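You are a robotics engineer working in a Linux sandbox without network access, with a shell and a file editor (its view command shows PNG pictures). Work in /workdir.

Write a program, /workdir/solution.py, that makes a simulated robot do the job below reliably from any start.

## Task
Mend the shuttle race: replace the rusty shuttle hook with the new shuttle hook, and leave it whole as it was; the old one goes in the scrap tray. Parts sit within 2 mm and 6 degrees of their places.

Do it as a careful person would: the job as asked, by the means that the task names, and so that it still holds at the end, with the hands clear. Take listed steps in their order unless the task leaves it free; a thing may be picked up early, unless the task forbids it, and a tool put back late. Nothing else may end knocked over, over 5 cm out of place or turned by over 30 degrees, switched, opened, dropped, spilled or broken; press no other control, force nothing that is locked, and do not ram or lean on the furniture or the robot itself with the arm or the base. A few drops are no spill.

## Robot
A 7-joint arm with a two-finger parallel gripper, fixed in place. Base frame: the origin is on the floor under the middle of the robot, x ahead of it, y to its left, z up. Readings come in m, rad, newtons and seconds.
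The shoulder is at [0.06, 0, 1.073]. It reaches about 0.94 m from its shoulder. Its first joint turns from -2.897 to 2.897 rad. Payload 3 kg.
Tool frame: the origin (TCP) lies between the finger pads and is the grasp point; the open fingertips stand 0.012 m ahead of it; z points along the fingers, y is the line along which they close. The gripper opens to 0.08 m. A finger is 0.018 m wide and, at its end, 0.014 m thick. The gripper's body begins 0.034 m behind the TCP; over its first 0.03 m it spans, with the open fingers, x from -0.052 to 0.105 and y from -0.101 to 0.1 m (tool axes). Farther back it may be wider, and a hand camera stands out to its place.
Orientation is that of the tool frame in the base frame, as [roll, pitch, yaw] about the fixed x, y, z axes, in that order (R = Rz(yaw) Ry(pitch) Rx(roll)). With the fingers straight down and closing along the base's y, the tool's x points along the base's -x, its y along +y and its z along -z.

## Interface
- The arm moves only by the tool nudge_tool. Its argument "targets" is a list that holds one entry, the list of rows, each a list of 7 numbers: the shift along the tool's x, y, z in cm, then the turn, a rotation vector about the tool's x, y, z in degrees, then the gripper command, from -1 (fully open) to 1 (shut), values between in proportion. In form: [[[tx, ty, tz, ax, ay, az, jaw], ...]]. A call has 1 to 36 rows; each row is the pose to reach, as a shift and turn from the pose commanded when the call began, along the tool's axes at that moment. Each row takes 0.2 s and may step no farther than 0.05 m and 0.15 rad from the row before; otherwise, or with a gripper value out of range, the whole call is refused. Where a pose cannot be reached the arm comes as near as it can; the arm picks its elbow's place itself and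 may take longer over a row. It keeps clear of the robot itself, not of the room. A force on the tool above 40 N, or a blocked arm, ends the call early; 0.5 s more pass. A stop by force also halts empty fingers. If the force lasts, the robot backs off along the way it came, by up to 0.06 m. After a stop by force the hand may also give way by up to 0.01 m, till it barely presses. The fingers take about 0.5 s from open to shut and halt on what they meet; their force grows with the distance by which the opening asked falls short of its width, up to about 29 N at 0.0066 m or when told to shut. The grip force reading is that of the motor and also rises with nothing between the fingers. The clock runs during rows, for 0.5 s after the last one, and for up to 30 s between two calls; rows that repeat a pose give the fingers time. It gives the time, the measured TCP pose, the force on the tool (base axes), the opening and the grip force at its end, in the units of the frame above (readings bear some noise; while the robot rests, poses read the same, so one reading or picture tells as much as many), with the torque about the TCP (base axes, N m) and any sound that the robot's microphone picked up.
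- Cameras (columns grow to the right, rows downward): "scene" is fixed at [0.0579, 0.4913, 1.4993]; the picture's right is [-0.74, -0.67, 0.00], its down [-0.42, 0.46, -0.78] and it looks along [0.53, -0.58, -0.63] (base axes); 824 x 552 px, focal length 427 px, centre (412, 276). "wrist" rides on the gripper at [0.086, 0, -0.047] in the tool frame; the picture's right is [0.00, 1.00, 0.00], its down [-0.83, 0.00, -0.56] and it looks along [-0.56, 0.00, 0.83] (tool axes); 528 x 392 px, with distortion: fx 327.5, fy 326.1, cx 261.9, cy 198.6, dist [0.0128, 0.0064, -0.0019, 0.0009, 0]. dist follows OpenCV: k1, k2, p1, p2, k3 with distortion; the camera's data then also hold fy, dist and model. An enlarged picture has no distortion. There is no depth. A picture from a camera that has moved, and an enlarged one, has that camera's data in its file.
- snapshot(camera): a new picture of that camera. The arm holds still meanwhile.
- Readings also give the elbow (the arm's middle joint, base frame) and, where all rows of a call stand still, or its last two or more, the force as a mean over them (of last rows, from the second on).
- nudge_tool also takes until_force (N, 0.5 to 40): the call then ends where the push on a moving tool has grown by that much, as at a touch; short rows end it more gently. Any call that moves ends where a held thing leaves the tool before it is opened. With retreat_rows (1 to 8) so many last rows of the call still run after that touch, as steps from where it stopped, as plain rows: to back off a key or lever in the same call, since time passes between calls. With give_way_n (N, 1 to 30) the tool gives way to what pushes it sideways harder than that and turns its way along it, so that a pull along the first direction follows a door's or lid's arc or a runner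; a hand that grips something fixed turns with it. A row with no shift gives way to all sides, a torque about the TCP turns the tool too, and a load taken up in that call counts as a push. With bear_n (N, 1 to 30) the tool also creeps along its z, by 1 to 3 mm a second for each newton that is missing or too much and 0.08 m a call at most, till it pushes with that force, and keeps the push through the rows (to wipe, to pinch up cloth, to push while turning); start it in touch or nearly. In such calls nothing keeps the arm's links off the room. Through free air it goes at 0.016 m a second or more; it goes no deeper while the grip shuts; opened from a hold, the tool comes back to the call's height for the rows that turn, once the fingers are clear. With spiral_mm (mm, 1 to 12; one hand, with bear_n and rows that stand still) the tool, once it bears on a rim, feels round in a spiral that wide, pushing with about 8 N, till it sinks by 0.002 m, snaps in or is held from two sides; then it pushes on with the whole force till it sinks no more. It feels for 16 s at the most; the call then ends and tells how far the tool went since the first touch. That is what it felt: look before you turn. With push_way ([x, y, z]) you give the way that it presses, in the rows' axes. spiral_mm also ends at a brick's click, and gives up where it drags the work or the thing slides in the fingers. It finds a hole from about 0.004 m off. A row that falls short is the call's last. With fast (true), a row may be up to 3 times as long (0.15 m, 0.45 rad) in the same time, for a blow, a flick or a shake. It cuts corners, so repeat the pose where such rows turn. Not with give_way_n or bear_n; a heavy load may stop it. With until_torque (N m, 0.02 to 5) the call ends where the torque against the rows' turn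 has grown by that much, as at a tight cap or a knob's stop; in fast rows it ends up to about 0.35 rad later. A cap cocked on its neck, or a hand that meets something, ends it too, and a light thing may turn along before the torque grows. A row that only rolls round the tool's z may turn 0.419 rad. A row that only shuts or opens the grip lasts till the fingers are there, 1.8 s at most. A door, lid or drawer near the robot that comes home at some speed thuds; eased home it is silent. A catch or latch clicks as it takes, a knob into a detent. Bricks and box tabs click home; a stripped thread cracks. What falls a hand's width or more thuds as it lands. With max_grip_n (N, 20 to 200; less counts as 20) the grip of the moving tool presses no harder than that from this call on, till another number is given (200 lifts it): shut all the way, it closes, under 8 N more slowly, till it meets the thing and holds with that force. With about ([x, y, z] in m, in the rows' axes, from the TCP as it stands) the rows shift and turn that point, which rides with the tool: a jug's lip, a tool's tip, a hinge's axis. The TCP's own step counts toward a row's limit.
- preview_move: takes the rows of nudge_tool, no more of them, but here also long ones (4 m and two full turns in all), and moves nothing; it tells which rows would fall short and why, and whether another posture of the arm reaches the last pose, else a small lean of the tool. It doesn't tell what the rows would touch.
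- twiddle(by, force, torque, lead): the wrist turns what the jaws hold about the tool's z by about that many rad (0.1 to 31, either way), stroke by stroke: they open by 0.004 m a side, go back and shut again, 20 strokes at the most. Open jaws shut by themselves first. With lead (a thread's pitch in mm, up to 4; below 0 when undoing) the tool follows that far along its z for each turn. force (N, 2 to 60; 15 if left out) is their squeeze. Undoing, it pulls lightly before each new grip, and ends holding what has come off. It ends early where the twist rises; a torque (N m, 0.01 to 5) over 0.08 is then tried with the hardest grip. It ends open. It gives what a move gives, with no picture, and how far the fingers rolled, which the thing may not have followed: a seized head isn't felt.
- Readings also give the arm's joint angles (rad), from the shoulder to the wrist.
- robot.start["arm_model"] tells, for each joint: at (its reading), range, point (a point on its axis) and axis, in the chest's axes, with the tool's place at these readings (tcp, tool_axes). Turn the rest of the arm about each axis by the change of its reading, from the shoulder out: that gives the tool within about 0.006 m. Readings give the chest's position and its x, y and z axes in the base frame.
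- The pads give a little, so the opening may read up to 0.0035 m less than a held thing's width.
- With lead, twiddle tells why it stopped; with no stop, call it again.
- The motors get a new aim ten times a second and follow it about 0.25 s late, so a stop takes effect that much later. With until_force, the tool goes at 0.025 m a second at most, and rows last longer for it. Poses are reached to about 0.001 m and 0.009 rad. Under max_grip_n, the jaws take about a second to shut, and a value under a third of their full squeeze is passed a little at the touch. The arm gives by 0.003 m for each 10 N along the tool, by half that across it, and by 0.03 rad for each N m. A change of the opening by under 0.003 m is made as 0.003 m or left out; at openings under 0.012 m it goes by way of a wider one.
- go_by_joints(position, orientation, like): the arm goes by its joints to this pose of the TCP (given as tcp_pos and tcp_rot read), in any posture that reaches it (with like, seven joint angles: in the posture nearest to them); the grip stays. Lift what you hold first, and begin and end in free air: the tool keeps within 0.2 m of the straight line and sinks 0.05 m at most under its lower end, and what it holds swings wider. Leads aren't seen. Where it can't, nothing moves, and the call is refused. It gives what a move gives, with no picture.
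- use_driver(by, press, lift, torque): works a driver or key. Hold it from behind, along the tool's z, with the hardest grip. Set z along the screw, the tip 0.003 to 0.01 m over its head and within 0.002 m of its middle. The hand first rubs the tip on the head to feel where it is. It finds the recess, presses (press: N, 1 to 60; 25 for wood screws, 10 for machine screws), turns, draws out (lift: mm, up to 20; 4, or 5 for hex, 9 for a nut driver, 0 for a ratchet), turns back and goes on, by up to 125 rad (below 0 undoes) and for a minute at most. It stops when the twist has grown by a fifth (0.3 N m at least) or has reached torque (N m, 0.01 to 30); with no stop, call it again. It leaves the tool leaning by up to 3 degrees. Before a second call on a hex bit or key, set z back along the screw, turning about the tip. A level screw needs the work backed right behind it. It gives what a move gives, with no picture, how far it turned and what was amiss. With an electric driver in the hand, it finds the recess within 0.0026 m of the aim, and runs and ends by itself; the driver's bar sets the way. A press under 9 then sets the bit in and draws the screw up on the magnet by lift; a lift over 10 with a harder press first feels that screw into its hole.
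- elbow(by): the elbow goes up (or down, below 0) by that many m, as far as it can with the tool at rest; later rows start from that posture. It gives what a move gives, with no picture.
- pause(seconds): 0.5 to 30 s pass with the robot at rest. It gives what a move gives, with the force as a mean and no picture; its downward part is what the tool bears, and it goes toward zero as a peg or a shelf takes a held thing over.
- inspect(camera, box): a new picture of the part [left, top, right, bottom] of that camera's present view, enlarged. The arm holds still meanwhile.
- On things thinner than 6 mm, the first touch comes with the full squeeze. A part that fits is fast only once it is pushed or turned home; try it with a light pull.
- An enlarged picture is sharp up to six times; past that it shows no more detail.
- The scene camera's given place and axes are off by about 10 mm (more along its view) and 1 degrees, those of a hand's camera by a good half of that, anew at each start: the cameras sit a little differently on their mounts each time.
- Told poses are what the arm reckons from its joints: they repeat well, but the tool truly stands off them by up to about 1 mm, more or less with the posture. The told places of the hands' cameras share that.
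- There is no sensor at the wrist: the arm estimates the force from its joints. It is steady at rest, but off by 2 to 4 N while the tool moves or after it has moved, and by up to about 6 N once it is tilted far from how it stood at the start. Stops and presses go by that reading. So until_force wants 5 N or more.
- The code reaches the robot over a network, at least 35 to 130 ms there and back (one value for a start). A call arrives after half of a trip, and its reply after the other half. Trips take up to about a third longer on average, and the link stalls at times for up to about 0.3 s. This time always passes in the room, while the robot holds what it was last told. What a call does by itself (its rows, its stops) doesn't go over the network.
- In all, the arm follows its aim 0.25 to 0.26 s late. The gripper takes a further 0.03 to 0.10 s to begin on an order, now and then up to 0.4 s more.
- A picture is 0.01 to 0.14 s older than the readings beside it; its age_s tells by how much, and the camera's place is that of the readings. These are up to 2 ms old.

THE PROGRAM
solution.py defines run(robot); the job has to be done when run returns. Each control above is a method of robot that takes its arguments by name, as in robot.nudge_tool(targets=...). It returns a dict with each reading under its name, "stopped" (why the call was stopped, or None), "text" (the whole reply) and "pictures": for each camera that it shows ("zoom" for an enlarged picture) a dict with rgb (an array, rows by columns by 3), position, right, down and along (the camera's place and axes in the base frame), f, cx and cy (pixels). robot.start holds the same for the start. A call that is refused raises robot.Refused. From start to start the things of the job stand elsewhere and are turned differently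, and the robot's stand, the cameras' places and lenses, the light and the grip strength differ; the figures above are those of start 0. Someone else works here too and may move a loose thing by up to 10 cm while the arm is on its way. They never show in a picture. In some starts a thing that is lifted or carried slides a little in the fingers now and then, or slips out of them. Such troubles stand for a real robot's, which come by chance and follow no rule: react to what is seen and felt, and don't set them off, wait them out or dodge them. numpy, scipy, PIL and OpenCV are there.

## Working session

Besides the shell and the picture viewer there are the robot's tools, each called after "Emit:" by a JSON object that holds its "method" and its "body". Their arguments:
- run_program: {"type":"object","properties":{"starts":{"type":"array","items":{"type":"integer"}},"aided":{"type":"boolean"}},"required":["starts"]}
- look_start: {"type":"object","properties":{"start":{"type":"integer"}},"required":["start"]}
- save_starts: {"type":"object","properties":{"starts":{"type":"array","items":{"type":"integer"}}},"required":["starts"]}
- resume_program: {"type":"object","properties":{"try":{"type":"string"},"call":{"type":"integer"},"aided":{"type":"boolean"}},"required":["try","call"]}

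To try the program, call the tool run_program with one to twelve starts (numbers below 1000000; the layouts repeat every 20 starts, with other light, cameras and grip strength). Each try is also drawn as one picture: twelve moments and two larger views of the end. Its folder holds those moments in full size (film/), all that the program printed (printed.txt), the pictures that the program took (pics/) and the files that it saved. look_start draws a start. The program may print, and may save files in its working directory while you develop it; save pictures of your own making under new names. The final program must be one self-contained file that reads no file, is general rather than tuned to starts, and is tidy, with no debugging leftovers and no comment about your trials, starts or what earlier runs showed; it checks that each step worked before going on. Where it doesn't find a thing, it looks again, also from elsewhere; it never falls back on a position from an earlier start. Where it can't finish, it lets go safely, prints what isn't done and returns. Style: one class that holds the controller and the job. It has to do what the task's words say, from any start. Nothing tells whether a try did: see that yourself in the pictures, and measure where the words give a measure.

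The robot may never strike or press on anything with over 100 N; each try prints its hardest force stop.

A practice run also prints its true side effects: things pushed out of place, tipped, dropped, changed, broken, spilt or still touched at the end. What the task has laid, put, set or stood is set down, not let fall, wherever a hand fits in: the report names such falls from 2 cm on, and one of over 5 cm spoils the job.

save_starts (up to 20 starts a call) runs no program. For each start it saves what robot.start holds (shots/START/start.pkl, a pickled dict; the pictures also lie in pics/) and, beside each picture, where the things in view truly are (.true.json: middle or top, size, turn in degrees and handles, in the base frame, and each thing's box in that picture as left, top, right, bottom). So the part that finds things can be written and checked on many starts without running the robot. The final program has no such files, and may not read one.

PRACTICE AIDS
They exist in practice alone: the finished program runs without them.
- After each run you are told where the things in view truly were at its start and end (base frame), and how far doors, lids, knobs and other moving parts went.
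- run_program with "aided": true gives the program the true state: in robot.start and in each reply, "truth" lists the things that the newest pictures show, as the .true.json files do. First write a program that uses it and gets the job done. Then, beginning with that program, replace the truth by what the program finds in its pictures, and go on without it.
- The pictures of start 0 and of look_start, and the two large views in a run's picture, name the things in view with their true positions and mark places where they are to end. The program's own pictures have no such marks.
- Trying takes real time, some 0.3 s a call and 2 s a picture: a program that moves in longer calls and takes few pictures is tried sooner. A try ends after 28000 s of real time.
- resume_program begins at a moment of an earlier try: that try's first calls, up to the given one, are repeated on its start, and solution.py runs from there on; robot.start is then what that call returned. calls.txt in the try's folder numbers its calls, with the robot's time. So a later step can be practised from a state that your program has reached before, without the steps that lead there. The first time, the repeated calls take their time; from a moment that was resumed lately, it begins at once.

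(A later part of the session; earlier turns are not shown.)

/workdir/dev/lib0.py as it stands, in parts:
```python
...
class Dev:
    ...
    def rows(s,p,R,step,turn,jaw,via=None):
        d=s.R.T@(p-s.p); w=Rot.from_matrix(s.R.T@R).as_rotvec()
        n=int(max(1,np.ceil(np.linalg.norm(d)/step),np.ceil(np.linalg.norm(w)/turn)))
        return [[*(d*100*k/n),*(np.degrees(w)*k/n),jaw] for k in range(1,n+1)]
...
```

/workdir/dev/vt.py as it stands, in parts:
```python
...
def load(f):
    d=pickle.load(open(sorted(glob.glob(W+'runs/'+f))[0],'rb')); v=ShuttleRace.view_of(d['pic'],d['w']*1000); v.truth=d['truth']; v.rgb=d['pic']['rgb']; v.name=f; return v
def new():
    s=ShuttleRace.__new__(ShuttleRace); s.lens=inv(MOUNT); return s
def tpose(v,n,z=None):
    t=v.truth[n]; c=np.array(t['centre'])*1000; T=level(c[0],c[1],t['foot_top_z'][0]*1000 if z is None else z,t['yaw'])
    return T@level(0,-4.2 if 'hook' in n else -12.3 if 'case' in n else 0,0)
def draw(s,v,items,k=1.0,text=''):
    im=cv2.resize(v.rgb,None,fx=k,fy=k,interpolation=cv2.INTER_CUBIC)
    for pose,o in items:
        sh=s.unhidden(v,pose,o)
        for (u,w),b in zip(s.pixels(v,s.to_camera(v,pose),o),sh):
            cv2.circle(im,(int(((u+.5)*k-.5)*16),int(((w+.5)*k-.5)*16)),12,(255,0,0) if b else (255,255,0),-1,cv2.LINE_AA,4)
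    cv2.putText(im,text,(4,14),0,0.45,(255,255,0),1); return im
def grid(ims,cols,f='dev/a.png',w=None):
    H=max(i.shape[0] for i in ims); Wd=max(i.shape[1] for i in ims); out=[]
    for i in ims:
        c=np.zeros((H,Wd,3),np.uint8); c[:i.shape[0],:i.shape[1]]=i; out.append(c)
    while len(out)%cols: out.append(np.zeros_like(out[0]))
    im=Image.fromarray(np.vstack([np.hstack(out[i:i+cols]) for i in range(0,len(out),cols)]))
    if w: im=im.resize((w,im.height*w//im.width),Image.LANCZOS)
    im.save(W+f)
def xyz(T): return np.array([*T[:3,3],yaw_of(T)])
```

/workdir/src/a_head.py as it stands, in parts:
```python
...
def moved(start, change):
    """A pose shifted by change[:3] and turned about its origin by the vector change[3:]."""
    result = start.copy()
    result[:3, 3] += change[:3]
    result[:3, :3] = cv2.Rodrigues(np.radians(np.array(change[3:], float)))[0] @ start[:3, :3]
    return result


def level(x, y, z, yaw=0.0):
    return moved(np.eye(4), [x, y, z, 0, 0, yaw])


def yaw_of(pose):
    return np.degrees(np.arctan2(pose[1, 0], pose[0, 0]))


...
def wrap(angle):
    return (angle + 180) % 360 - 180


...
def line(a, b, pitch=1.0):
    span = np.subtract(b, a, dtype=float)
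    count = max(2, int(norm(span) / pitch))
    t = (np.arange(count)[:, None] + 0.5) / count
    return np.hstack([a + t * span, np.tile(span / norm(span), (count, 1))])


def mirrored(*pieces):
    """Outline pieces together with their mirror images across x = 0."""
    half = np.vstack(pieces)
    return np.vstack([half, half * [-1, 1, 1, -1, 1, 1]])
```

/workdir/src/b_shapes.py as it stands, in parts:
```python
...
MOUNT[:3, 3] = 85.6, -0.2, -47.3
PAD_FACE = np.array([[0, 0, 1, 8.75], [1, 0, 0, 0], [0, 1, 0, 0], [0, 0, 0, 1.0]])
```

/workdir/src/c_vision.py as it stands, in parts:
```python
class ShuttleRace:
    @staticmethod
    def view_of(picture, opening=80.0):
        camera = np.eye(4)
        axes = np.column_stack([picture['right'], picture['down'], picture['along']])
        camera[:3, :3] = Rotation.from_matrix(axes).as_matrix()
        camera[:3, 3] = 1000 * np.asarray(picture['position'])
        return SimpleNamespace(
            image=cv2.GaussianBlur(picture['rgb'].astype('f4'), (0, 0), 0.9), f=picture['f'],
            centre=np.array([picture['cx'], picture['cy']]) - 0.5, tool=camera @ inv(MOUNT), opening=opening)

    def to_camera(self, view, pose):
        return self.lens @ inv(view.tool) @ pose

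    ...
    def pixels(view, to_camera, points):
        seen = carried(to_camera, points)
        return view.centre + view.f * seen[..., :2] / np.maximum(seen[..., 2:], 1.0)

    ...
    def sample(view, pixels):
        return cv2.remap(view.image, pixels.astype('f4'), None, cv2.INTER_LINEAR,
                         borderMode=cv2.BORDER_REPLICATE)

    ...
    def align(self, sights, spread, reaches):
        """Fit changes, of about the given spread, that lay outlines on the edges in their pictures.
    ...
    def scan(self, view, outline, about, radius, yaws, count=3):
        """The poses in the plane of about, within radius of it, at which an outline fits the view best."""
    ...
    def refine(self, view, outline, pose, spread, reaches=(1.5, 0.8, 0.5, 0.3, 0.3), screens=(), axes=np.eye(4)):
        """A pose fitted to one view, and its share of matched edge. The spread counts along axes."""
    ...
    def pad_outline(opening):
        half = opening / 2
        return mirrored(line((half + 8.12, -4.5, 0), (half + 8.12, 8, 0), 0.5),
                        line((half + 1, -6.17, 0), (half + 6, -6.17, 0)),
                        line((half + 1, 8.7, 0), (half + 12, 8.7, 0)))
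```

View /workdir/dev/a.png

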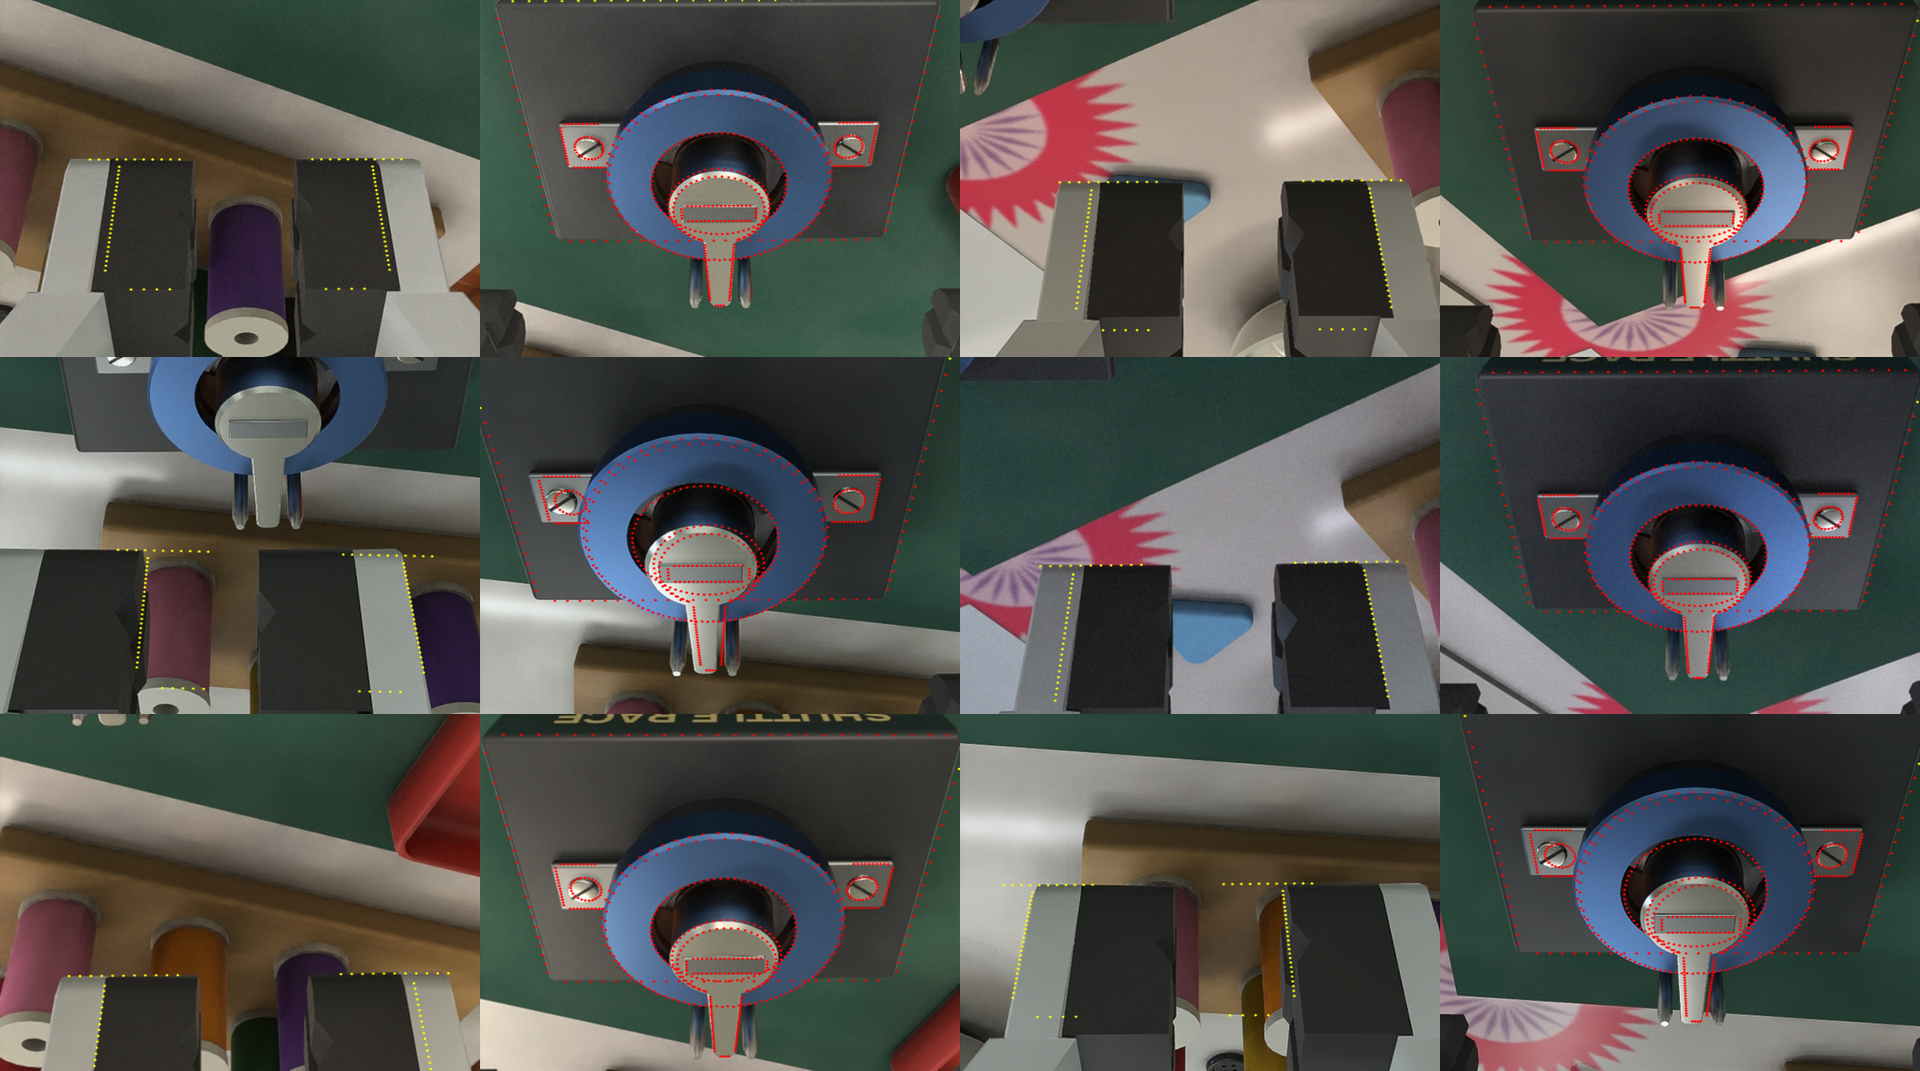

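```bash
cd /workdir; grep -h "^grip" runs/017_start*/printed.txt | head -20; cat runs/017_start0/calls.txt | sed -n 10,20p | cut -c1-200; cd dev; python3 -c "
from vt import *
for f in ['007_start11/v010*','007_start11/v013*','005_start11/v007*','006_start11/v006*','006_start11/v003*']: print(f,load(f).opening)
print({k:round(float(v),2) for k,v in pickle.load(open('par7.pkl','rb')).items() if not k.startswith('d')})"
```

```text
grip 0.012 -> 0.0119 0.0 [0.3, -1.0, 1.6] None [0.6858 0.4562 0.9206]
grip 0.08 -> 0.0799 0.1 [0.2, -0.8, 1.7] None [0.6858 0.4562 0.9207]
grip 0.012 -> 0.0121 0.1 [1.6, 0.9, -1.3] None [0.0895 0.7065 0.9201]
grip 0.08 -> 0.0796 0.0 [1.6, 1.0, -1.4] None [0.0895 0.7065 0.9201]
grip 0.012 -> 0.0121 0.1 [0.3, 0.3, 1.2] None [0.0821 0.7197 0.92  ]
grip 0.08 -> 0.08 0.1 [0.3, 0.3, 1.2] None [0.0821 0.7197 0.92  ]
grip 0.012 -> 0.0122 0.1 [-1.4, 1.5, 0.8] None [0.1624 0.6467 0.9204]
grip 0.08 -> 0.08 0.1 [1.3, 0.9, 1.6] None [0.1623 0.6464 0.9204]
grip 0.012 -> 0.0121 0.0 [-0.1, -0.8, -0.7] None [0.1716 0.7616 0.9201]
grip 0.08 -> 0.08 0.2 [0.0, -0.7, -0.7] None [0.1716 0.7612 0.9201]
grip 0.012 -> 0.0118 0.0 [-0.1, -0.7, 0.0] None [0.1129 0.7116 0.9196]
grip 0.08 -> 0.0798 0.0 [-0.1, -0.8, -0.1] None [0.1129 0.7116 0.9196]
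grip 0.012 -> 0.012 0.1 [0.5, -0.9, 0.7] None [0.016  0.7436 0.9197]
grip 0.08 -> 0.08 0.0 [0.3, -0.7, 0.9] None [0.016  0.7436 0.9197]
grip 0.012 -> 0.012 0.1 [-1.4, 0.2, -0.8] None [0.233  0.7519 0.9213]
grip 0.08 -> 0.0799 0.1 [-1.5, 0.2, -0.7] None [0.233  0.7519 0.9213]
grip 0.012 -> 0.0117 0.0 [-2.0, -1.1, 2.1] None [0.5255 0.3965 0.9194]
grip 0.08 -> 0.08 0.0 [-2.1, -1.1, 2.0] None [0.5255 0.3965 0.9194]
grip 0.012 -> 0.0124 0.1 [-1.4, 0.4, 1.1] None [0.1745 0.7145 0.9196]
grip 0.08 -> 0.08 0.0 [-1.5, 0.7, 0.9] None [0.1745 0.7145 0.9196]
10 13.0 s nudge_tool
11 13.2 s inspect
12 13.3 s inspect
13 15.1 s nudge_tool
14 15.2 s inspect
15 17.1 s nudge_tool
16 18.1 s nudge_tool
17 19.2 s pause
18 19.3 s inspect
19 20.7 s nudge_tool
20 21.8 s pause
007_start11/v010* 79.9
007_start11/v013* 0.0
005_start11/v007* 23.900000000000002
006_start11/v006* 57.3
006_start11/v003* 19.5
{'c0': 1.03, 'c1': 4.62, 'c2': 1.78, 'c3': 0.36, 'c4': 0.29, 'c5': -0.77, 'cf': 0.91, 'ri': 21.7, 'z': 41.07, 'x': 116.9, 'y': 700.82, 'psi': 93.45, 'ex': 43.98, 'ey': 7.78, 'ez': 26.57, 'sr': 4.02, 'sz': 27.37, 'sx': 36.74, 'pr': 0.9, 'pz': 55.06, 'px': 6.96, 'py': 33.15, 'yar': 8.16, 'ybr': 8.11, 'zbr': -6.15, 'zcr': -6.16, 'ycr': 6.6, 'ydr': 6.56, 'ztr': 8.76, 'zur': 8.85, 'yal': 8.09, 'ybl': 8.15, 'zbl': -6.18, 'zcl': -6.19, 'ycl': 6.65, 'ydl': 6.64, 'ztl': 8.5, 'zul': 8.64, 'fx': 1.53, 'fy': 0.06, 'h3': 0.7, 'h4': 0.14, 'h5': 0.74}
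```

```bash
cd /workdir/dev; cat > t1.py <<'EOF'
from vt import *
ims=[]; out={}
for st in range(10):
    s=new(); r=f'017_start{st}/'; fs,fo,b1,b2,mid,o1,o2,o3=[load(r+k+'*') for k in ('v006','v005','v007','v008','v004','v001','v002','v003')]
    t0=time.time()
    o=s.pad_outline(14.2); face=fs.tool@PAD_FACE
    best=None
    for p in s.scan(fs,o,face,14,[0],6):
        T=s.to_camera(fs,p); ch,(m,)=s.align(lambda d:[(fs,moved(T,[*d,0,0,0]),o)],[5,5,5],(2,1.5,1,0.6,0.4,0.3))
        if best is None or m>best[0]: best=(m,moved(T,[*ch,0,0,0]))
    s.lens=best[1]@inv(PAD_FACE)
    B=np.vstack([PLATE,EARS])
    P=[]
    for v in (b1,b2):
        g=tpose(v,'race block',777)
        P.append(max((s.refine(v,B,p,[3,3,3,.01,.01,3]) for p in s.scan(v,B,g,15,np.arange(-6,7,2))),key=lambda a:a[1]))
    L0=s.lens; Bp=P[1][0]
    def lens(d): return np.diag([1+d[6]/100,1+d[6]/100,1,1])@inv(moved(inv(L0),d[:6]))
    def sights(d):
        L=lens(d); b=moved(Bp,[*d[7:10],0,0,d[10]]); ring=b@level(d[11],d[12],34+d[13])
        return [(v,L@PAD_FACE,s.pad_outline(w)) for v,w in ((fs,14.2+d[14]),(fo,80))]+[(v,L@inv(v.tool)@T,o) for v in (b1,b2) for T,o in ((b,EARS),(ring,RING))]
    d,m=s.align(sights,[3,3,3,1,1,1,1,3,3,3,2,.5,.5,.01,1],(2,1.5,1,0.6,0.4,0.3,0.3))
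    s.lens=lens(d); b=moved(Bp,[*d[7:10],0,0,d[10]])
    cam=moved(inv(L0),d[:6])
    print(st,'first',round(best[0],2),np.array([p[1] for p in P]),'dpos',cam[:3,3]-MOUNT[:3,3],'rot/f',d[3:7],'block',xyz(b)-xyz(g),'ring',d[11:13],'gap',round(14.2+d[14]-fs.opening,2),'m',np.array(m))
    for v in (o1,o2,o3):
        p,m=s.refine(v,np.vstack([EARS,PLATE,RING+[0,0,34,0,0,0]]),b,[3,3,.01,.01,.01,1],(4,3,2,1)); print('     ',xyz(p)-xyz(b),round(m,2),end='')
    print()
    out[st]=(s.lens,b)
    ims+=[draw(s,fs,[(fs.tool@PAD_FACE,s.pad_outline(14.2+d[14]))]),draw(s,fo,[(fo.tool@PAD_FACE,s.pad_outline(80))])]
pickle.dump(out,open('cal17.pkl','wb'))
grid(ims[:16],4,w=1920)
EOF
python3 t1.py
```

```text
Traceback (most recent call last):
  File "/workdir/dev/t1.py", line 22, in <module>
    d,m=s.align(sights,[3,3,3,1,1,1,1,3,3,3,2,.5,.5,.01,1],(2,1.5,1,0.6,0.4,0.3,0.3))
        ~~~~~~~^^^^^^^^^^^^^^^^^^^^^^^^^^^^^^^^^^^^^^^^^^^^^^^^^^^^^^^^^^^^^^^^^^^^^^
  File "<string>", line 176, in align
  File "<string>", line 172, in misfit
ValueError: operands could not be broadcast together with shapes (80,2) (82,2) 
```

View /workdir/dev/a.png

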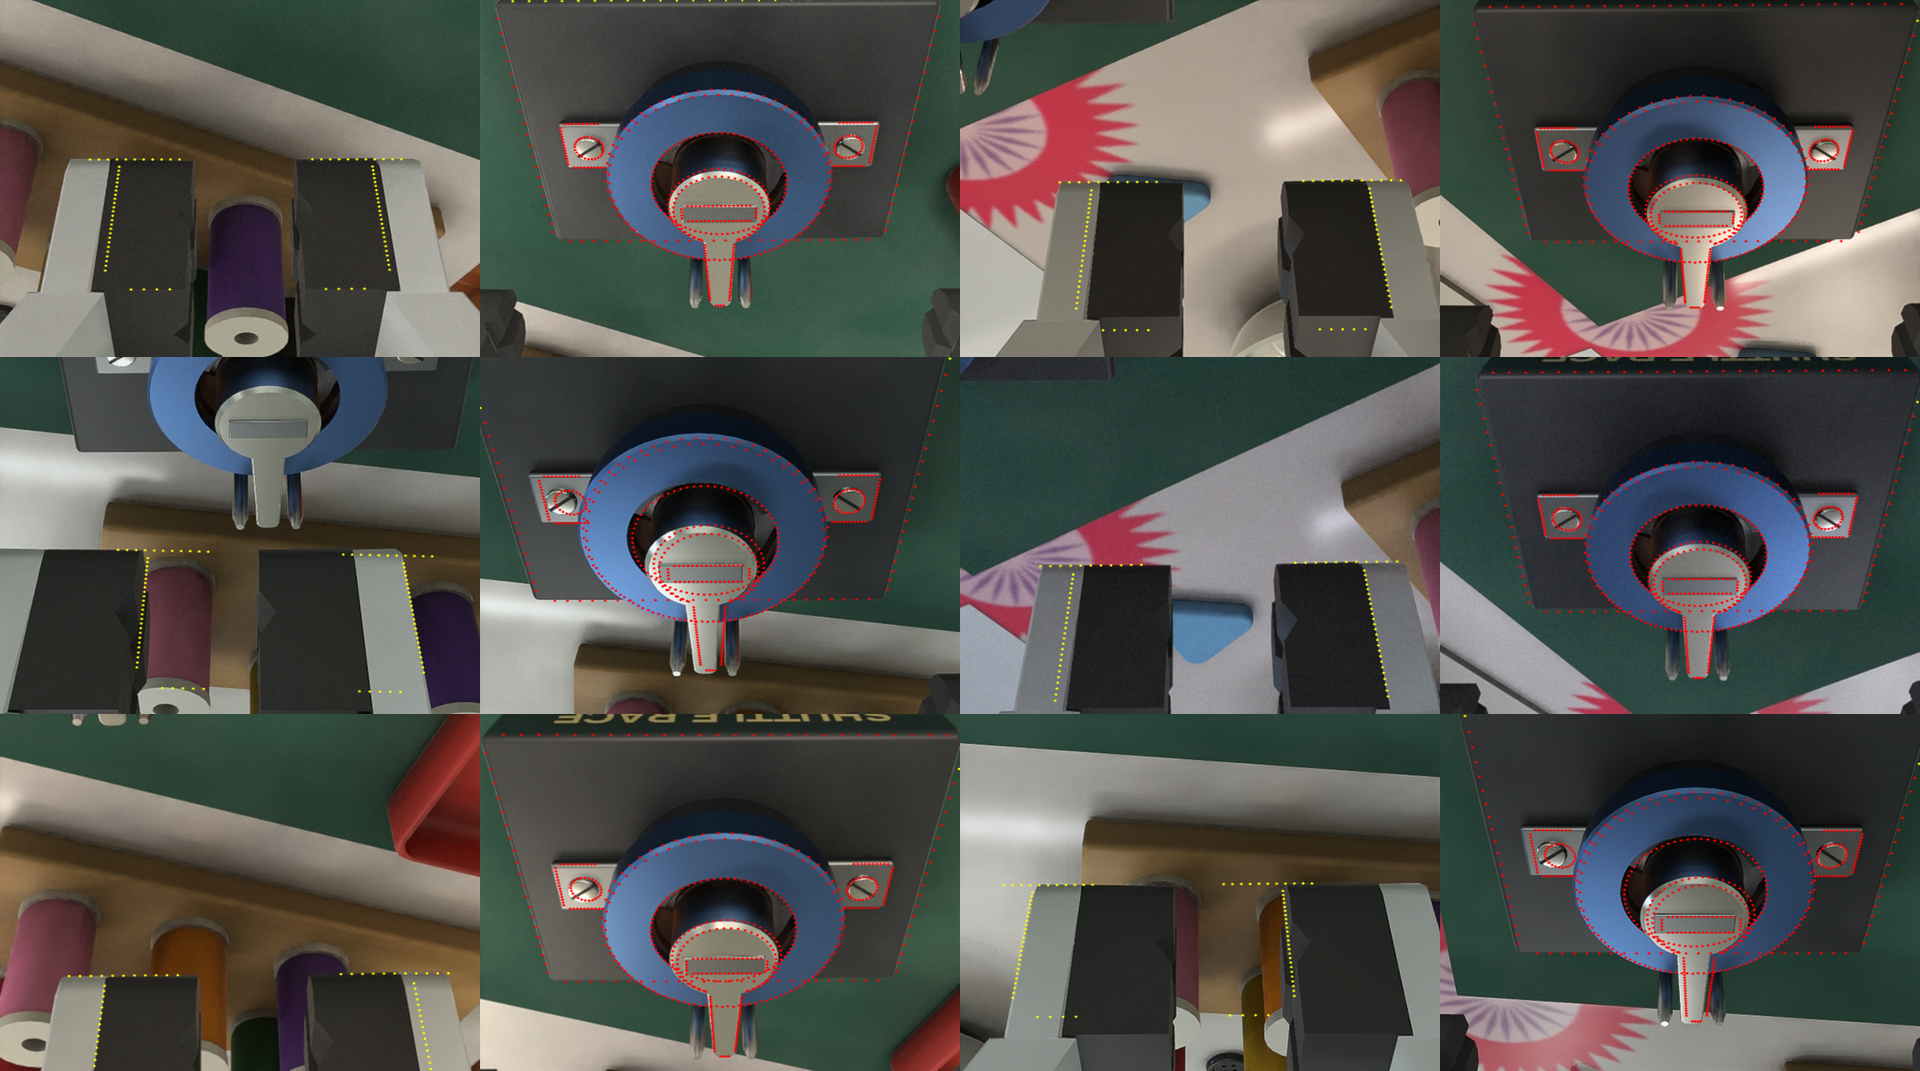

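```bash
cd /workdir; python3 - <<'EOF'
s=open('src/c_vision.py').read()
i=s.index("    @staticmethod\n    def pad_outline")
s=s[:i]+'''    @staticmethod
    def pad_outline(opening):
        return mirrored(PAD + [opening / 2, 0, 0, 0, 0, 0])
'''
open('src/c_vision.py','w').write(s)
s=open('src/b_shapes.py').read()
s=s.replace("PAD_FACE =","PAD = np.vstack([line((8.12, -4.5, 0), (8.12, 8, 0), 0.5), line((1, -6.17, 0), (6, -6.17, 0)),\n                 line((1, 8.7, 0), (12, 8.7, 0))])\nPAD_FACE =")
open('src/b_shapes.py','w').write(s)
EOF
cd dev; python3 t1.py
```

```text
0 first 0.79 [0.57 0.57] dpos [ 0.68 -0.75 -2.01] rot/f [-0.35  0.1  -0.16  0.62] block [-3.46  0.95 -0.44  0.58] ring [-0.07 -0.1 ] gap 1.92 m [0.85 0.88 0.64 0.68 0.63 0.7 ]
      [ 3.69  2.81 -0.    0.34] 0.74      [ 3.33  2.93 -0.    0.23] 0.73      [ 3.01  2.55 -0.    0.29] 0.7
1 first 0.71 [0.56 0.57] dpos [ 4.47 -3.09  0.28] rot/f [ 0.06 -0.96  0.28  1.17] block [-2.18  0.41 -1.01  0.23] ring [-0.1  -0.12] gap 1.7 m [0.79 0.88 0.71 0.65 0.77 0.69]
      [ 4.    0.65 -0.   -0.01] 0.68      [ 3.55  1.15 -0.   -0.15] 0.65      [ 3.78  1.14 -0.    0.13] 0.67
2 first 0.81 [0.52 0.54] dpos [-6.66  5.04  8.15] rot/f [ 0.4  -0.26  0.31  0.22] block [-1.58  0.36  0.17  0.36] ring [-0.06 -0.15] gap 1.8 m [0.87 0.8  0.64 0.69 0.68 0.69]
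      [ 2.81  2.21 -0.    0.14] 0.74      [ 2.43  2.65 -0.   -0.08] 0.73      [ 2.73  2.74  0.   -0.02] 0.76
3 first 0.81 [0.57 0.56] dpos [ 1.39 -1.79  2.53] rot/f [-0.06  0.77  0.38 -0.08] block [-2.87 -0.76 -2.86  0.51] ring [ 0.28 -0.09] gap 1.69 m [0.85 0.89 0.73 0.69 0.75 0.72]
      [ 1.46  1.48  0.   -0.16] 0.64      [ 1.13  1.43  0.   -0.13] 0.68      [ 1.31  1.63 -0.   -0.15] 0.69
4 first 0.51 [0.48 0.59] dpos [ 2.27 -1.63  9.52] rot/f [-0.71 -0.24  0.06  1.11] block [-2.14 -1.28 -0.19  0.41] ring [-0.08 -0.15] gap 1.69 m [0.57 0.59 0.68 0.65 0.67 0.74]
      [0.54 3.74 0.   0.19] 0.65      [-0.45  3.34 -0.    0.15] 0.66      [ 0.4   3.18 -0.    0.23] 0.65
5 first 0.8 [0.63 0.56] dpos [-6.88 -2.76  4.82] rot/f [-0.16  0.28  0.18  0.12] block [-2.57 -0.79 -0.4  -0.2 ] ring [ 0.19 -0.15] gap 1.94 m [0.86 0.95 0.72 0.67 0.65 0.69]
      [ 2.29  3.77  0.   -0.  ] 0.71      [2.28 4.02 0.   0.02] 0.71      [ 2.58  3.34  0.   -0.18] 0.69
6 first 0.5 [0.51 0.41] dpos [2.65 5.43 3.64] rot/f [-0.2  -0.13  0.37 -0.58] block [ 7.94 -4.56  3.67 -0.41] ring [-0.83 -0.59] gap 1.32 m [0.51 0.58 0.52 0.29 0.56 0.27]
      [-1.35  1.66 -0.    1.13] 0.29      [-1.29  1.77 -0.    1.25] 0.29      [-0.38  0.9  -0.    0.72] 0.27
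7 first 0.68 [0.38 0.32] dpos [-2.24 -0.16  5.59] rot/f [0.46 0.89 1.05 0.46] block [-6.02 -7.06  0.05 -0.73] ring [ 1.57 -0.16] gap 2.39 m [0.7  0.44 0.35 0.18 0.36 0.19]
      [ 2.01 -0.32 -0.    0.29] 0.33      [-1.58  0.57  0.    0.38] 0.32      [ 0.38  2.63  0.   -0.26] 0.34
8 first 0.82 [0.61 0.57] dpos [-6.49 -2.2   6.53] rot/f [-0.18 -0.29 -0.45  0.47] block [-2.69  0.11 -0.47  0.33] ring [ 0.2  -0.24] gap 1.97 m [0.89 0.89 0.72 0.64 0.6  0.65]
      [ 3.27  1.05 -0.    0.14] 0.75      [ 3.42  1.13 -0.    0.17] 0.72      [ 3.59  0.94 -0.    0.22] 0.72
9 first 0.75 [0.54 0.53] dpos [ 0.17 -1.64 -6.59] rot/f [ 0.18  0.09 -0.27  1.12] block [-2.33 -2.08 -1.46  0.16] ring [ 0.03 -0.18] gap 1.81 m [0.85 0.85 0.69 0.66 0.69 0.67]
      [ 2.14  3.39 -0.    0.27] 0.63      [ 1.87  3.44 -0.    0.32] 0.66      [ 1.66  3.82 -0.    0.27] 0.66
```

```bash
cd /workdir/dev; cat > t2.py <<'EOF'
from vt import *
import scipy.optimize
ims=[]; out={}; rows=[]
def pad(w,ya=9.0,zb=-5.2,zt=9.7):
    return mirrored(np.vstack([line((0,-4,0),(0,8,0),0.5)+[ya,0,0,0,0,0],line((2,0,0),(7,0,0))+[0,zb,0,0,0,0],line((2,0,0),(12,0,0))+[0,zt,0,0,0,0]])+[w/2,0,0,0,0,0])
PAD_FACE[0,3]=9
for st in range(10):
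    s=new(); r=f'017_start{st}/'; fs,fo,b1,b2,mid,o1,o2,o3=[load(r+k+'*') for k in ('v006','v005','v007','v008','v004','v001','v002','v003')]
    o=pad(12); face=fs.tool@PAD_FACE
    c=[]
    for dz in (-10,-5,0,5,10):
      for p in s.scan(fs,o,face@level(0,0,dz),22,[0],2):
        T=s.to_camera(fs,p); ch,(m,)=s.align(lambda d:[(fs,moved(T,[*d,0,0,0]),o)],[5,5,5],(1.5,1,0.6,0.4,0.3))
        T=moved(T,[*ch,0,0,0])
        px=[s.pixels(fs,T,mirrored(line((6+y,4,0),(6+y,8,0)))) for y in (6,11)]
        br=[s.sample(fs,k[None]).mean(-1)[0] for k in px]; con=np.min(br[1]/(br[0]+5))
        c.append((m*(con>1.5),T,con))
    best=max(c,key=lambda a:a[0])
    s.lens=best[1]@inv(PAD_FACE)
    B=np.vstack([PLATE,EARS])
    P=[]
    for v in (b1,b2):
        g=tpose(v,'race block',777)
        P.append(max((s.refine(v,B,p,[3,3,3,.01,.01,3]) for p in s.scan(v,B,g,15,np.arange(-6,7,2))),key=lambda a:a[1]))
    L0=s.lens; Bp=P[1][0]
    def lens(d): return np.diag([1+d[6]/100,1+d[6]/100,1,1])@inv(moved(inv(L0),d[:6]))
    def sights(d,views=(b1,b2)):
        L=lens(d); b=moved(Bp,[*d[7:10],0,0,d[10]]); ring=b@level(d[11],d[12],34+d[13])
        return [(v,L@PAD_FACE,pad(w,9+d[15],-5.2+d[16])) for v,w in ((fs,12+d[14]),(fo,80))]+[(v,L@inv(v.tool)@T,o) for v in views for T,o in ((b,EARS),(ring,RING))]
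    d,m=s.align(sights,[3,3,3,1,1,1,1,3,3,3,2,.5,.5,.01,1,.01,.5],(2,1.5,1,0.6,0.4,0.3,0.3))
    s.lens=lens(d); b=moved(Bp,[*d[7:10],0,0,d[10]])
    cam=moved(inv(L0),d[:6])
    ov=np.mean([(inv(b)@s.refine(v,np.vstack([EARS,PLATE,RING+[0,0,34,0,0,0]]),b,[3,3,.01,.01,.01,1],(4,3,2,1))[0])[:2,3] for v in (o1,o2,o3)],0)
    e=(inv(g)@b)[:3,3]
    print(st,round(best[0],2),round(best[2],1),'dpos',cam[:3,3]-MOUNT[:3,3],'rot/f',d[3:7],'block',e,round(wrap(yaw_of(b)-yaw_of(g)),1),'ov',ov,'ring',d[11:13],'gap,zb',d[[14,16]],'m',np.round(m[:4],2))
    rows.append([*e,*ov,d[6],d[14],d[16]])
    out[st]=(s.lens,b)
    ims+=[draw(s,fs,[(fs.tool@PAD_FACE,pad(12+d[14],zb=-5.2+d[16]))]),draw(s,fo,[(fo.tool@PAD_FACE,pad(80,zb=-5.2+d[16]))])]
print(np.mean(rows,0),np.std(rows,0))
pickle.dump(out,open('cal17.pkl','wb'))
grid([ims[i] for i in (0,1,4,5,8,9,12,13)],4,w=1920)
EOF
python3 t2.py
```

```text
0 0.84 3.2 dpos [ 2.39 -0.75 -2.11] rot/f [-0.35  0.09 -0.15  0.71] block [-0.07  1.98 -0.42] 0.6 ov [2.33 0.07] ring [-0.07 -0.1 ] gap,zb [ 0.6  -0.28] m [0.86 0.89 0.65 0.68]
1 0.78 3.1 dpos [ 6.38 -3.16 -0.06] rot/f [ 0.03 -0.95  0.29  1.51] block [-0.74  0.46 -1.1 ] 0.2 ov [ 1.26 -1.92] ring [-0.1  -0.13] gap,zb [ 0.58 -0.37] m [0.85 0.88 0.72 0.65]
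2 0.89 3.2 dpos [-4.98  5.14  8.02] rot/f [ 0.4  -0.26  0.32  0.59] block [ 0.52  0.08 -0.11] 0.4 ov [ 0.91 -1.39] ring [-0.06 -0.16] gap,zb [ 0.69 -0.32] m [0.91 0.78 0.65 0.69]
3 0.8 3.1 dpos [ 3.46 -1.83  1.9 ] rot/f [-0.1   0.76  0.4   0.77] block [-2.18  0.52 -3.16] 0.4 ov [0.41 0.61] ring [ 0.23 -0.11] gap,zb [ 0.68 -0.39] m [0.92 0.87 0.67 0.69]
4 0.47 3.2 dpos [ 3.91 -1.65  9.75] rot/f [-0.69 -0.24  0.06  1.04] block [-0.37  0.76 -0.34] 0.4 ov [1.56 1.02] ring [-0.09 -0.15] gap,zb [0.57 0.  ] m [0.55 0.57 0.68 0.65]
5 0.82 3.2 dpos [-5.41 -2.81  5.03] rot/f [-0.16  0.26  0.18 -0.  ] block [-0.44  1.1  -0.44] -0.2 ov [ 1.97 -1.06] ring [ 0.18 -0.15] gap,zb [ 0.52 -0.19] m [0.87 0.97 0.72 0.68]
6 0.67 3.2 dpos [-7.81 -2.8  10.86] rot/f [-0.2   0.06  0.45  0.9 ] block [ 0.35  0.4  -0.45] 0.2 ov [ 2.67 -0.82] ring [ 0.22 -0.27] gap,zb [0.75 0.  ] m [0.77 0.63 0.68 0.68]
7 0.86 3.2 dpos [10.43 -3.86 -0.05] rot/f [0.18 0.13 0.44 0.39] block [-0.54  0.46 -1.24] -0.4 ov [ 0.82 -1.58] ring [ 0.16 -0.18] gap,zb [ 0.58 -0.39] m [0.85 0.79 0.74 0.69]
8 0.87 3.2 dpos [-4.85 -2.23  6.43] rot/f [-0.17 -0.29 -0.45  0.74] block [-1.95  0.41 -0.7 ] 0.3 ov [ 1.75 -0.13] ring [ 0.24 -0.24] gap,zb [ 0.45 -0.31] m [0.92 0.9  0.73 0.64]
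9 0.73 3.0 dpos [ 1.67 -1.65 -6.42] rot/f [ 0.18  0.07 -0.25  0.85] block [-1.06  1.23 -1.27] 0.1 ov [ 1.22 -0.69] ring [ 0.02 -0.18] gap,zb [ 0.99 -0.13] m [0.84 0.88 0.68 0.66]
[-0.65  0.74 -0.92  1.49 -0.59  0.75  0.64 -0.24] [0.84 0.53 0.84 0.67 0.92 0.38 0.14 0.14]
```

View /workdir/dev/a.png

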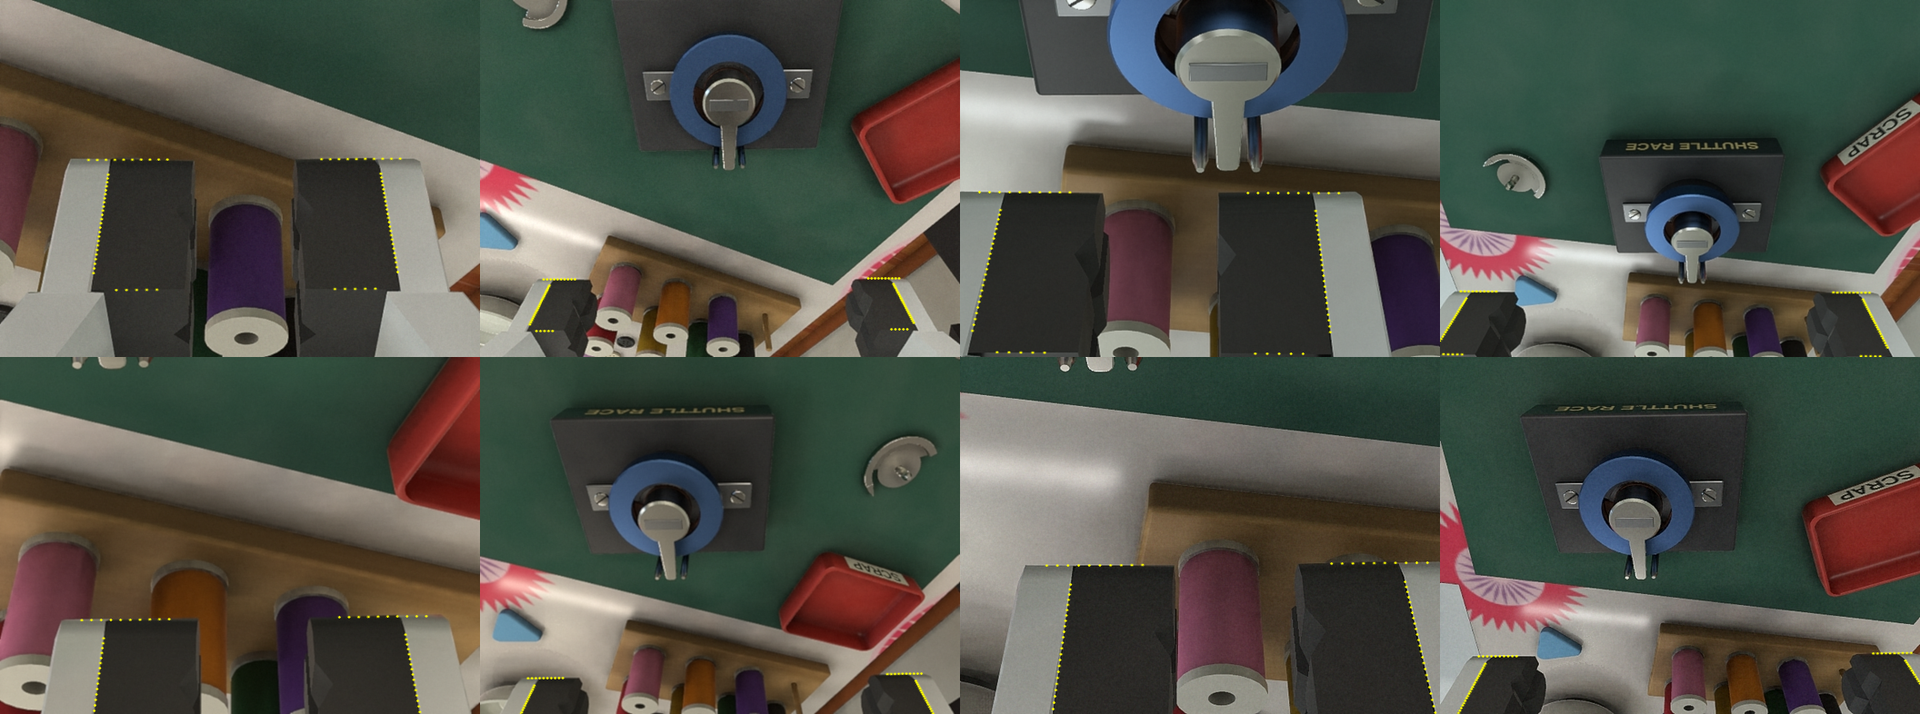

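```bash
cd /workdir/dev; cat > t3.py <<'EOF'
from vt import *
cal=pickle.load(open('cal17.pkl','rb')); PAD_FACE[0,3]=9
def ln(a,b,n):
    a=np.array(a,float);b=np.array(b,float);t=((np.arange(n)+.5)/n)[:,None]
    return np.hstack([a+(b-a)*t,np.tile((b-a)/norm(b-a),(n,1))])
def ar(r,z,a0,a1,n,at=(0,0)):
    t=np.radians(a0+(a1-a0)*(np.arange(n)+.5)/n); return np.column_stack([at[0]+r*np.cos(t),at[1]+r*np.sin(t),z+0*t,-np.sin(t),np.cos(t),0*t])
G=dict(ya=9.3,zb=-5.5,ex=44,ey=7.8,ey2=-7.8,ez=26.5,sr=4,sz=27.4,sx=36.8,px=55,py=42.,py2=-42.5,pz=23.5,ro=28,rc=28.9,rcz=9.1,ri=17.3,cr=11.1,cz=14.5,cr2=12.4,cz2=13.3,w0=3.8,w1=2.7,hl=37,hz=14.5,lx=9,ly=2.5,lz=15.3,rb=29,rbz=0,tx=7,ty=33.1,tz=55)
def shapes(g):
    g=SimpleNamespace(**g)
    E=mirrored(ln((g.ex,-7,g.ez),(g.ex,7,g.ez),14),ln((33,g.ey,g.ez),(43,g.ey,g.ez),10),ln((33,g.ey2,g.ez),(43,g.ey2,g.ez),10),ar(g.sr,g.sz,0,360,24,(g.sx,0)))
    P=mirrored(ln((g.px,-40,g.pz),(g.px,40,g.pz),20),ln((28,g.py,g.pz),(52,g.py,g.pz),8),ln((0,g.py2,g.pz),(52,g.py2,g.pz),12),ar(.9,g.tz,0,360,8,(g.tx,g.ty)))
    R=np.vstack([ar(g.ro,10,110,430,50),ar(g.rc,g.rcz,180,360,30),ar(g.ri,10,140,400,60),ar(g.rb,g.rbz,220,320,20)])
    C=np.vstack([ar(g.cr,g.cz,112,428,40),ar(g.cr2,g.cz2,150,390,36),mirrored(ln((g.w0,11.5,g.hz),(g.w1,35,g.hz),22),ln((0,g.hl,g.hz),(1.5,g.hl,g.hz),2),ln((g.lx,-2,g.lz),(g.lx,2,g.lz),4),ln((0,g.ly,g.lz),(8,g.ly,g.lz),8),ln((0,-g.ly,g.lz),(8,-g.ly,g.lz),8))])
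    pad=np.vstack([ln((g.ya,-4,0),(g.ya,8,0),24),ln((2,g.zb,0),(7,g.zb,0),5),ln((2,9.7,0),(12,9.7,0),10)])
    return E,P,R,C,pad
V={st:[load(f'017_start{st}/'+k+'*') for k in ('v006','v005','v007','v008','v004','v001','v002','v003')] for st in cal}
s=new(); K=list(G); loc={st:np.zeros(17) for st in cal}
def sights(st,d,S):
    L0,B=cal[st]; fs,fo,b1,b2,mid,o1,o2,o3=V[st]; E,P,R,C,pad=S
    L=np.diag([1+d[6]/100,1+d[6]/100,1,1])@moved(np.eye(4),d[:6])@L0; b=moved(B,[*d[7:10],0,0,d[10]]); ring=b@level(d[11],d[12],34); case=b@level(d[13],d[14],38,d[15])
    return [(v,L@PAD_FACE,mirrored(pad+[w/2,0,0,0,0,0])) for v,w in ((fs,12+d[16]),(fo,80))]+[(v,L@inv(v.tool)@T,o) for v in (b1,b2,mid) for T,o in ((b,E),(b,P),(ring,R),(case,C))]+[(v,L@inv(v.tool)@ring,R[:140]) for v in (o1,o3)]
sp=[3,3,3,1,1,1,1,3,3,3,2,.3,.3,.3,.3,2,.15]
n=len(sp); sts=list(cal)
def allsights(x):
    S=shapes({k:G[k]+x[i] for i,k in enumerate(K)}); o=len(K)
    return [z for j,st in enumerate(sts) for z in sights(st,x[o+j*n:o+j*n+n],S)]
t0=time.time()
x,m=s.align(allsights,[.5]*len(K)+sp*len(sts),(1.0,0.7,0.5,0.3,0.3))
G={k:G[k]+x[i] for i,k in enumerate(K)}
print({k:round(float(v),2) for k,v in G.items()},time.time()-t0)
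m=np.array(m).reshape(len(sts),-1); print(m.mean(0))
out={}; rows=[]
for j,st in enumerate(sts):
    d=x[len(K)+j*n:][:n]; L=np.diag([1+d[6]/100,1+d[6]/100,1,1])@moved(np.eye(4),d[:6])@cal[st][0]; b=moved(cal[st][1],[*d[7:10],0,0,d[10]]); out[st]=(L,b)
    g=tpose(V[st][2],'race block',777); e=(inv(g)@b)[:3,3]; rows.append([*e,100*(norm(L[0,:3])-1),*d[11:]]); print(st,np.array(rows[-1]))
print(np.mean(rows,0),np.std(rows,0))
pickle.dump(out,open('cal17b.pkl','wb'))
S=shapes(G); ims=[]
for st in (0,5):
    s.lens,b=out[st]; d=x[len(K)+st*n:][:n]
    ims.append(draw(s,V[st][3],[(b,S[0]),(b,S[1]),(b@level(d[11],d[12],34),S[2]),(b@level(d[13],d[14],38,d[15]),S[3])],1.8))
grid(ims,2)
EOF
python3 t3.py
```

```text
{'ya': 9.42, 'zb': -5.65, 'ex': 44.3, 'ey': 7.88, 'ey2': -7.83, 'ez': 26.63, 'sr': 3.91, 'sz': 28.32, 'sx': 36.99, 'px': 54.72, 'py': 41.7, 'py2': -41.71, 'pz': 23.53, 'ro': 28.01, 'rc': 28.76, 'rcz': 8.98, 'ri': 17.36, 'cr': 11.19, 'cz': 15.12, 'cr2': 12.23, 'cz2': 14.0, 'w0': 3.96, 'w1': 2.87, 'hl': 37.18, 'hz': 14.65, 'lx': 9.03, 'ly': 2.59, 'lz': 15.93, 'rb': 28.76, 'rbz': 0.22, 'tx': 6.99, 'ty': 33.38, 'tz': 55.29} 5.295375347137451
[0.81 0.73 0.87 0.57 0.75 0.82 0.82 0.61 0.77 0.86 0.78 0.66 0.72 0.76 0.78 0.78]
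0 [ 0.03  1.29  0.03  0.55  0.04  0.03  0.04  0.06  0.11 -0.07]
1 [-0.69 -0.8  -0.06  0.29 -0.2  -0.04 -0.18 -0.01 -0.1   0.03]
2 [ 0.32 -0.72  0.31  0.54  0.05 -0.03  0.07 -0.02  0.1   0.1 ]
3 [-1.72 -0.24 -2.75  0.55 -0.05 -0.04 -0.04 -0.01 -0.06  0.08]
4 [-0.29  0.25 -0.12  1.06  0.   -0.04  0.   -0.04 -0.03 -0.09]
5 [-0.3   0.49 -0.35  1.09  0.02 -0.01  0.01 -0.    0.02 -0.05]
6 [ 0.54 -0.58 -0.04  0.63  0.05 -0.06  0.06 -0.06  0.05  0.13]
7 [-0.53 -0.05 -1.44  1.37 -0.   -0.04  0.01  0.07 -0.17 -0.01]
8 [-1.51 -0.39 -0.35  0.44 -0.02 -0.11 -0.02 -0.11 -0.12 -0.11]
9 [-0.86  0.63 -0.89  0.43  0.02 -0.1   0.01 -0.12 -0.    0.3 ]
[-0.5  -0.01 -0.57  0.69 -0.01 -0.05 -0.   -0.02 -0.02  0.03] [0.69 0.64 0.87 0.33 0.07 0.04 0.07 0.06 0.09 0.12]
```

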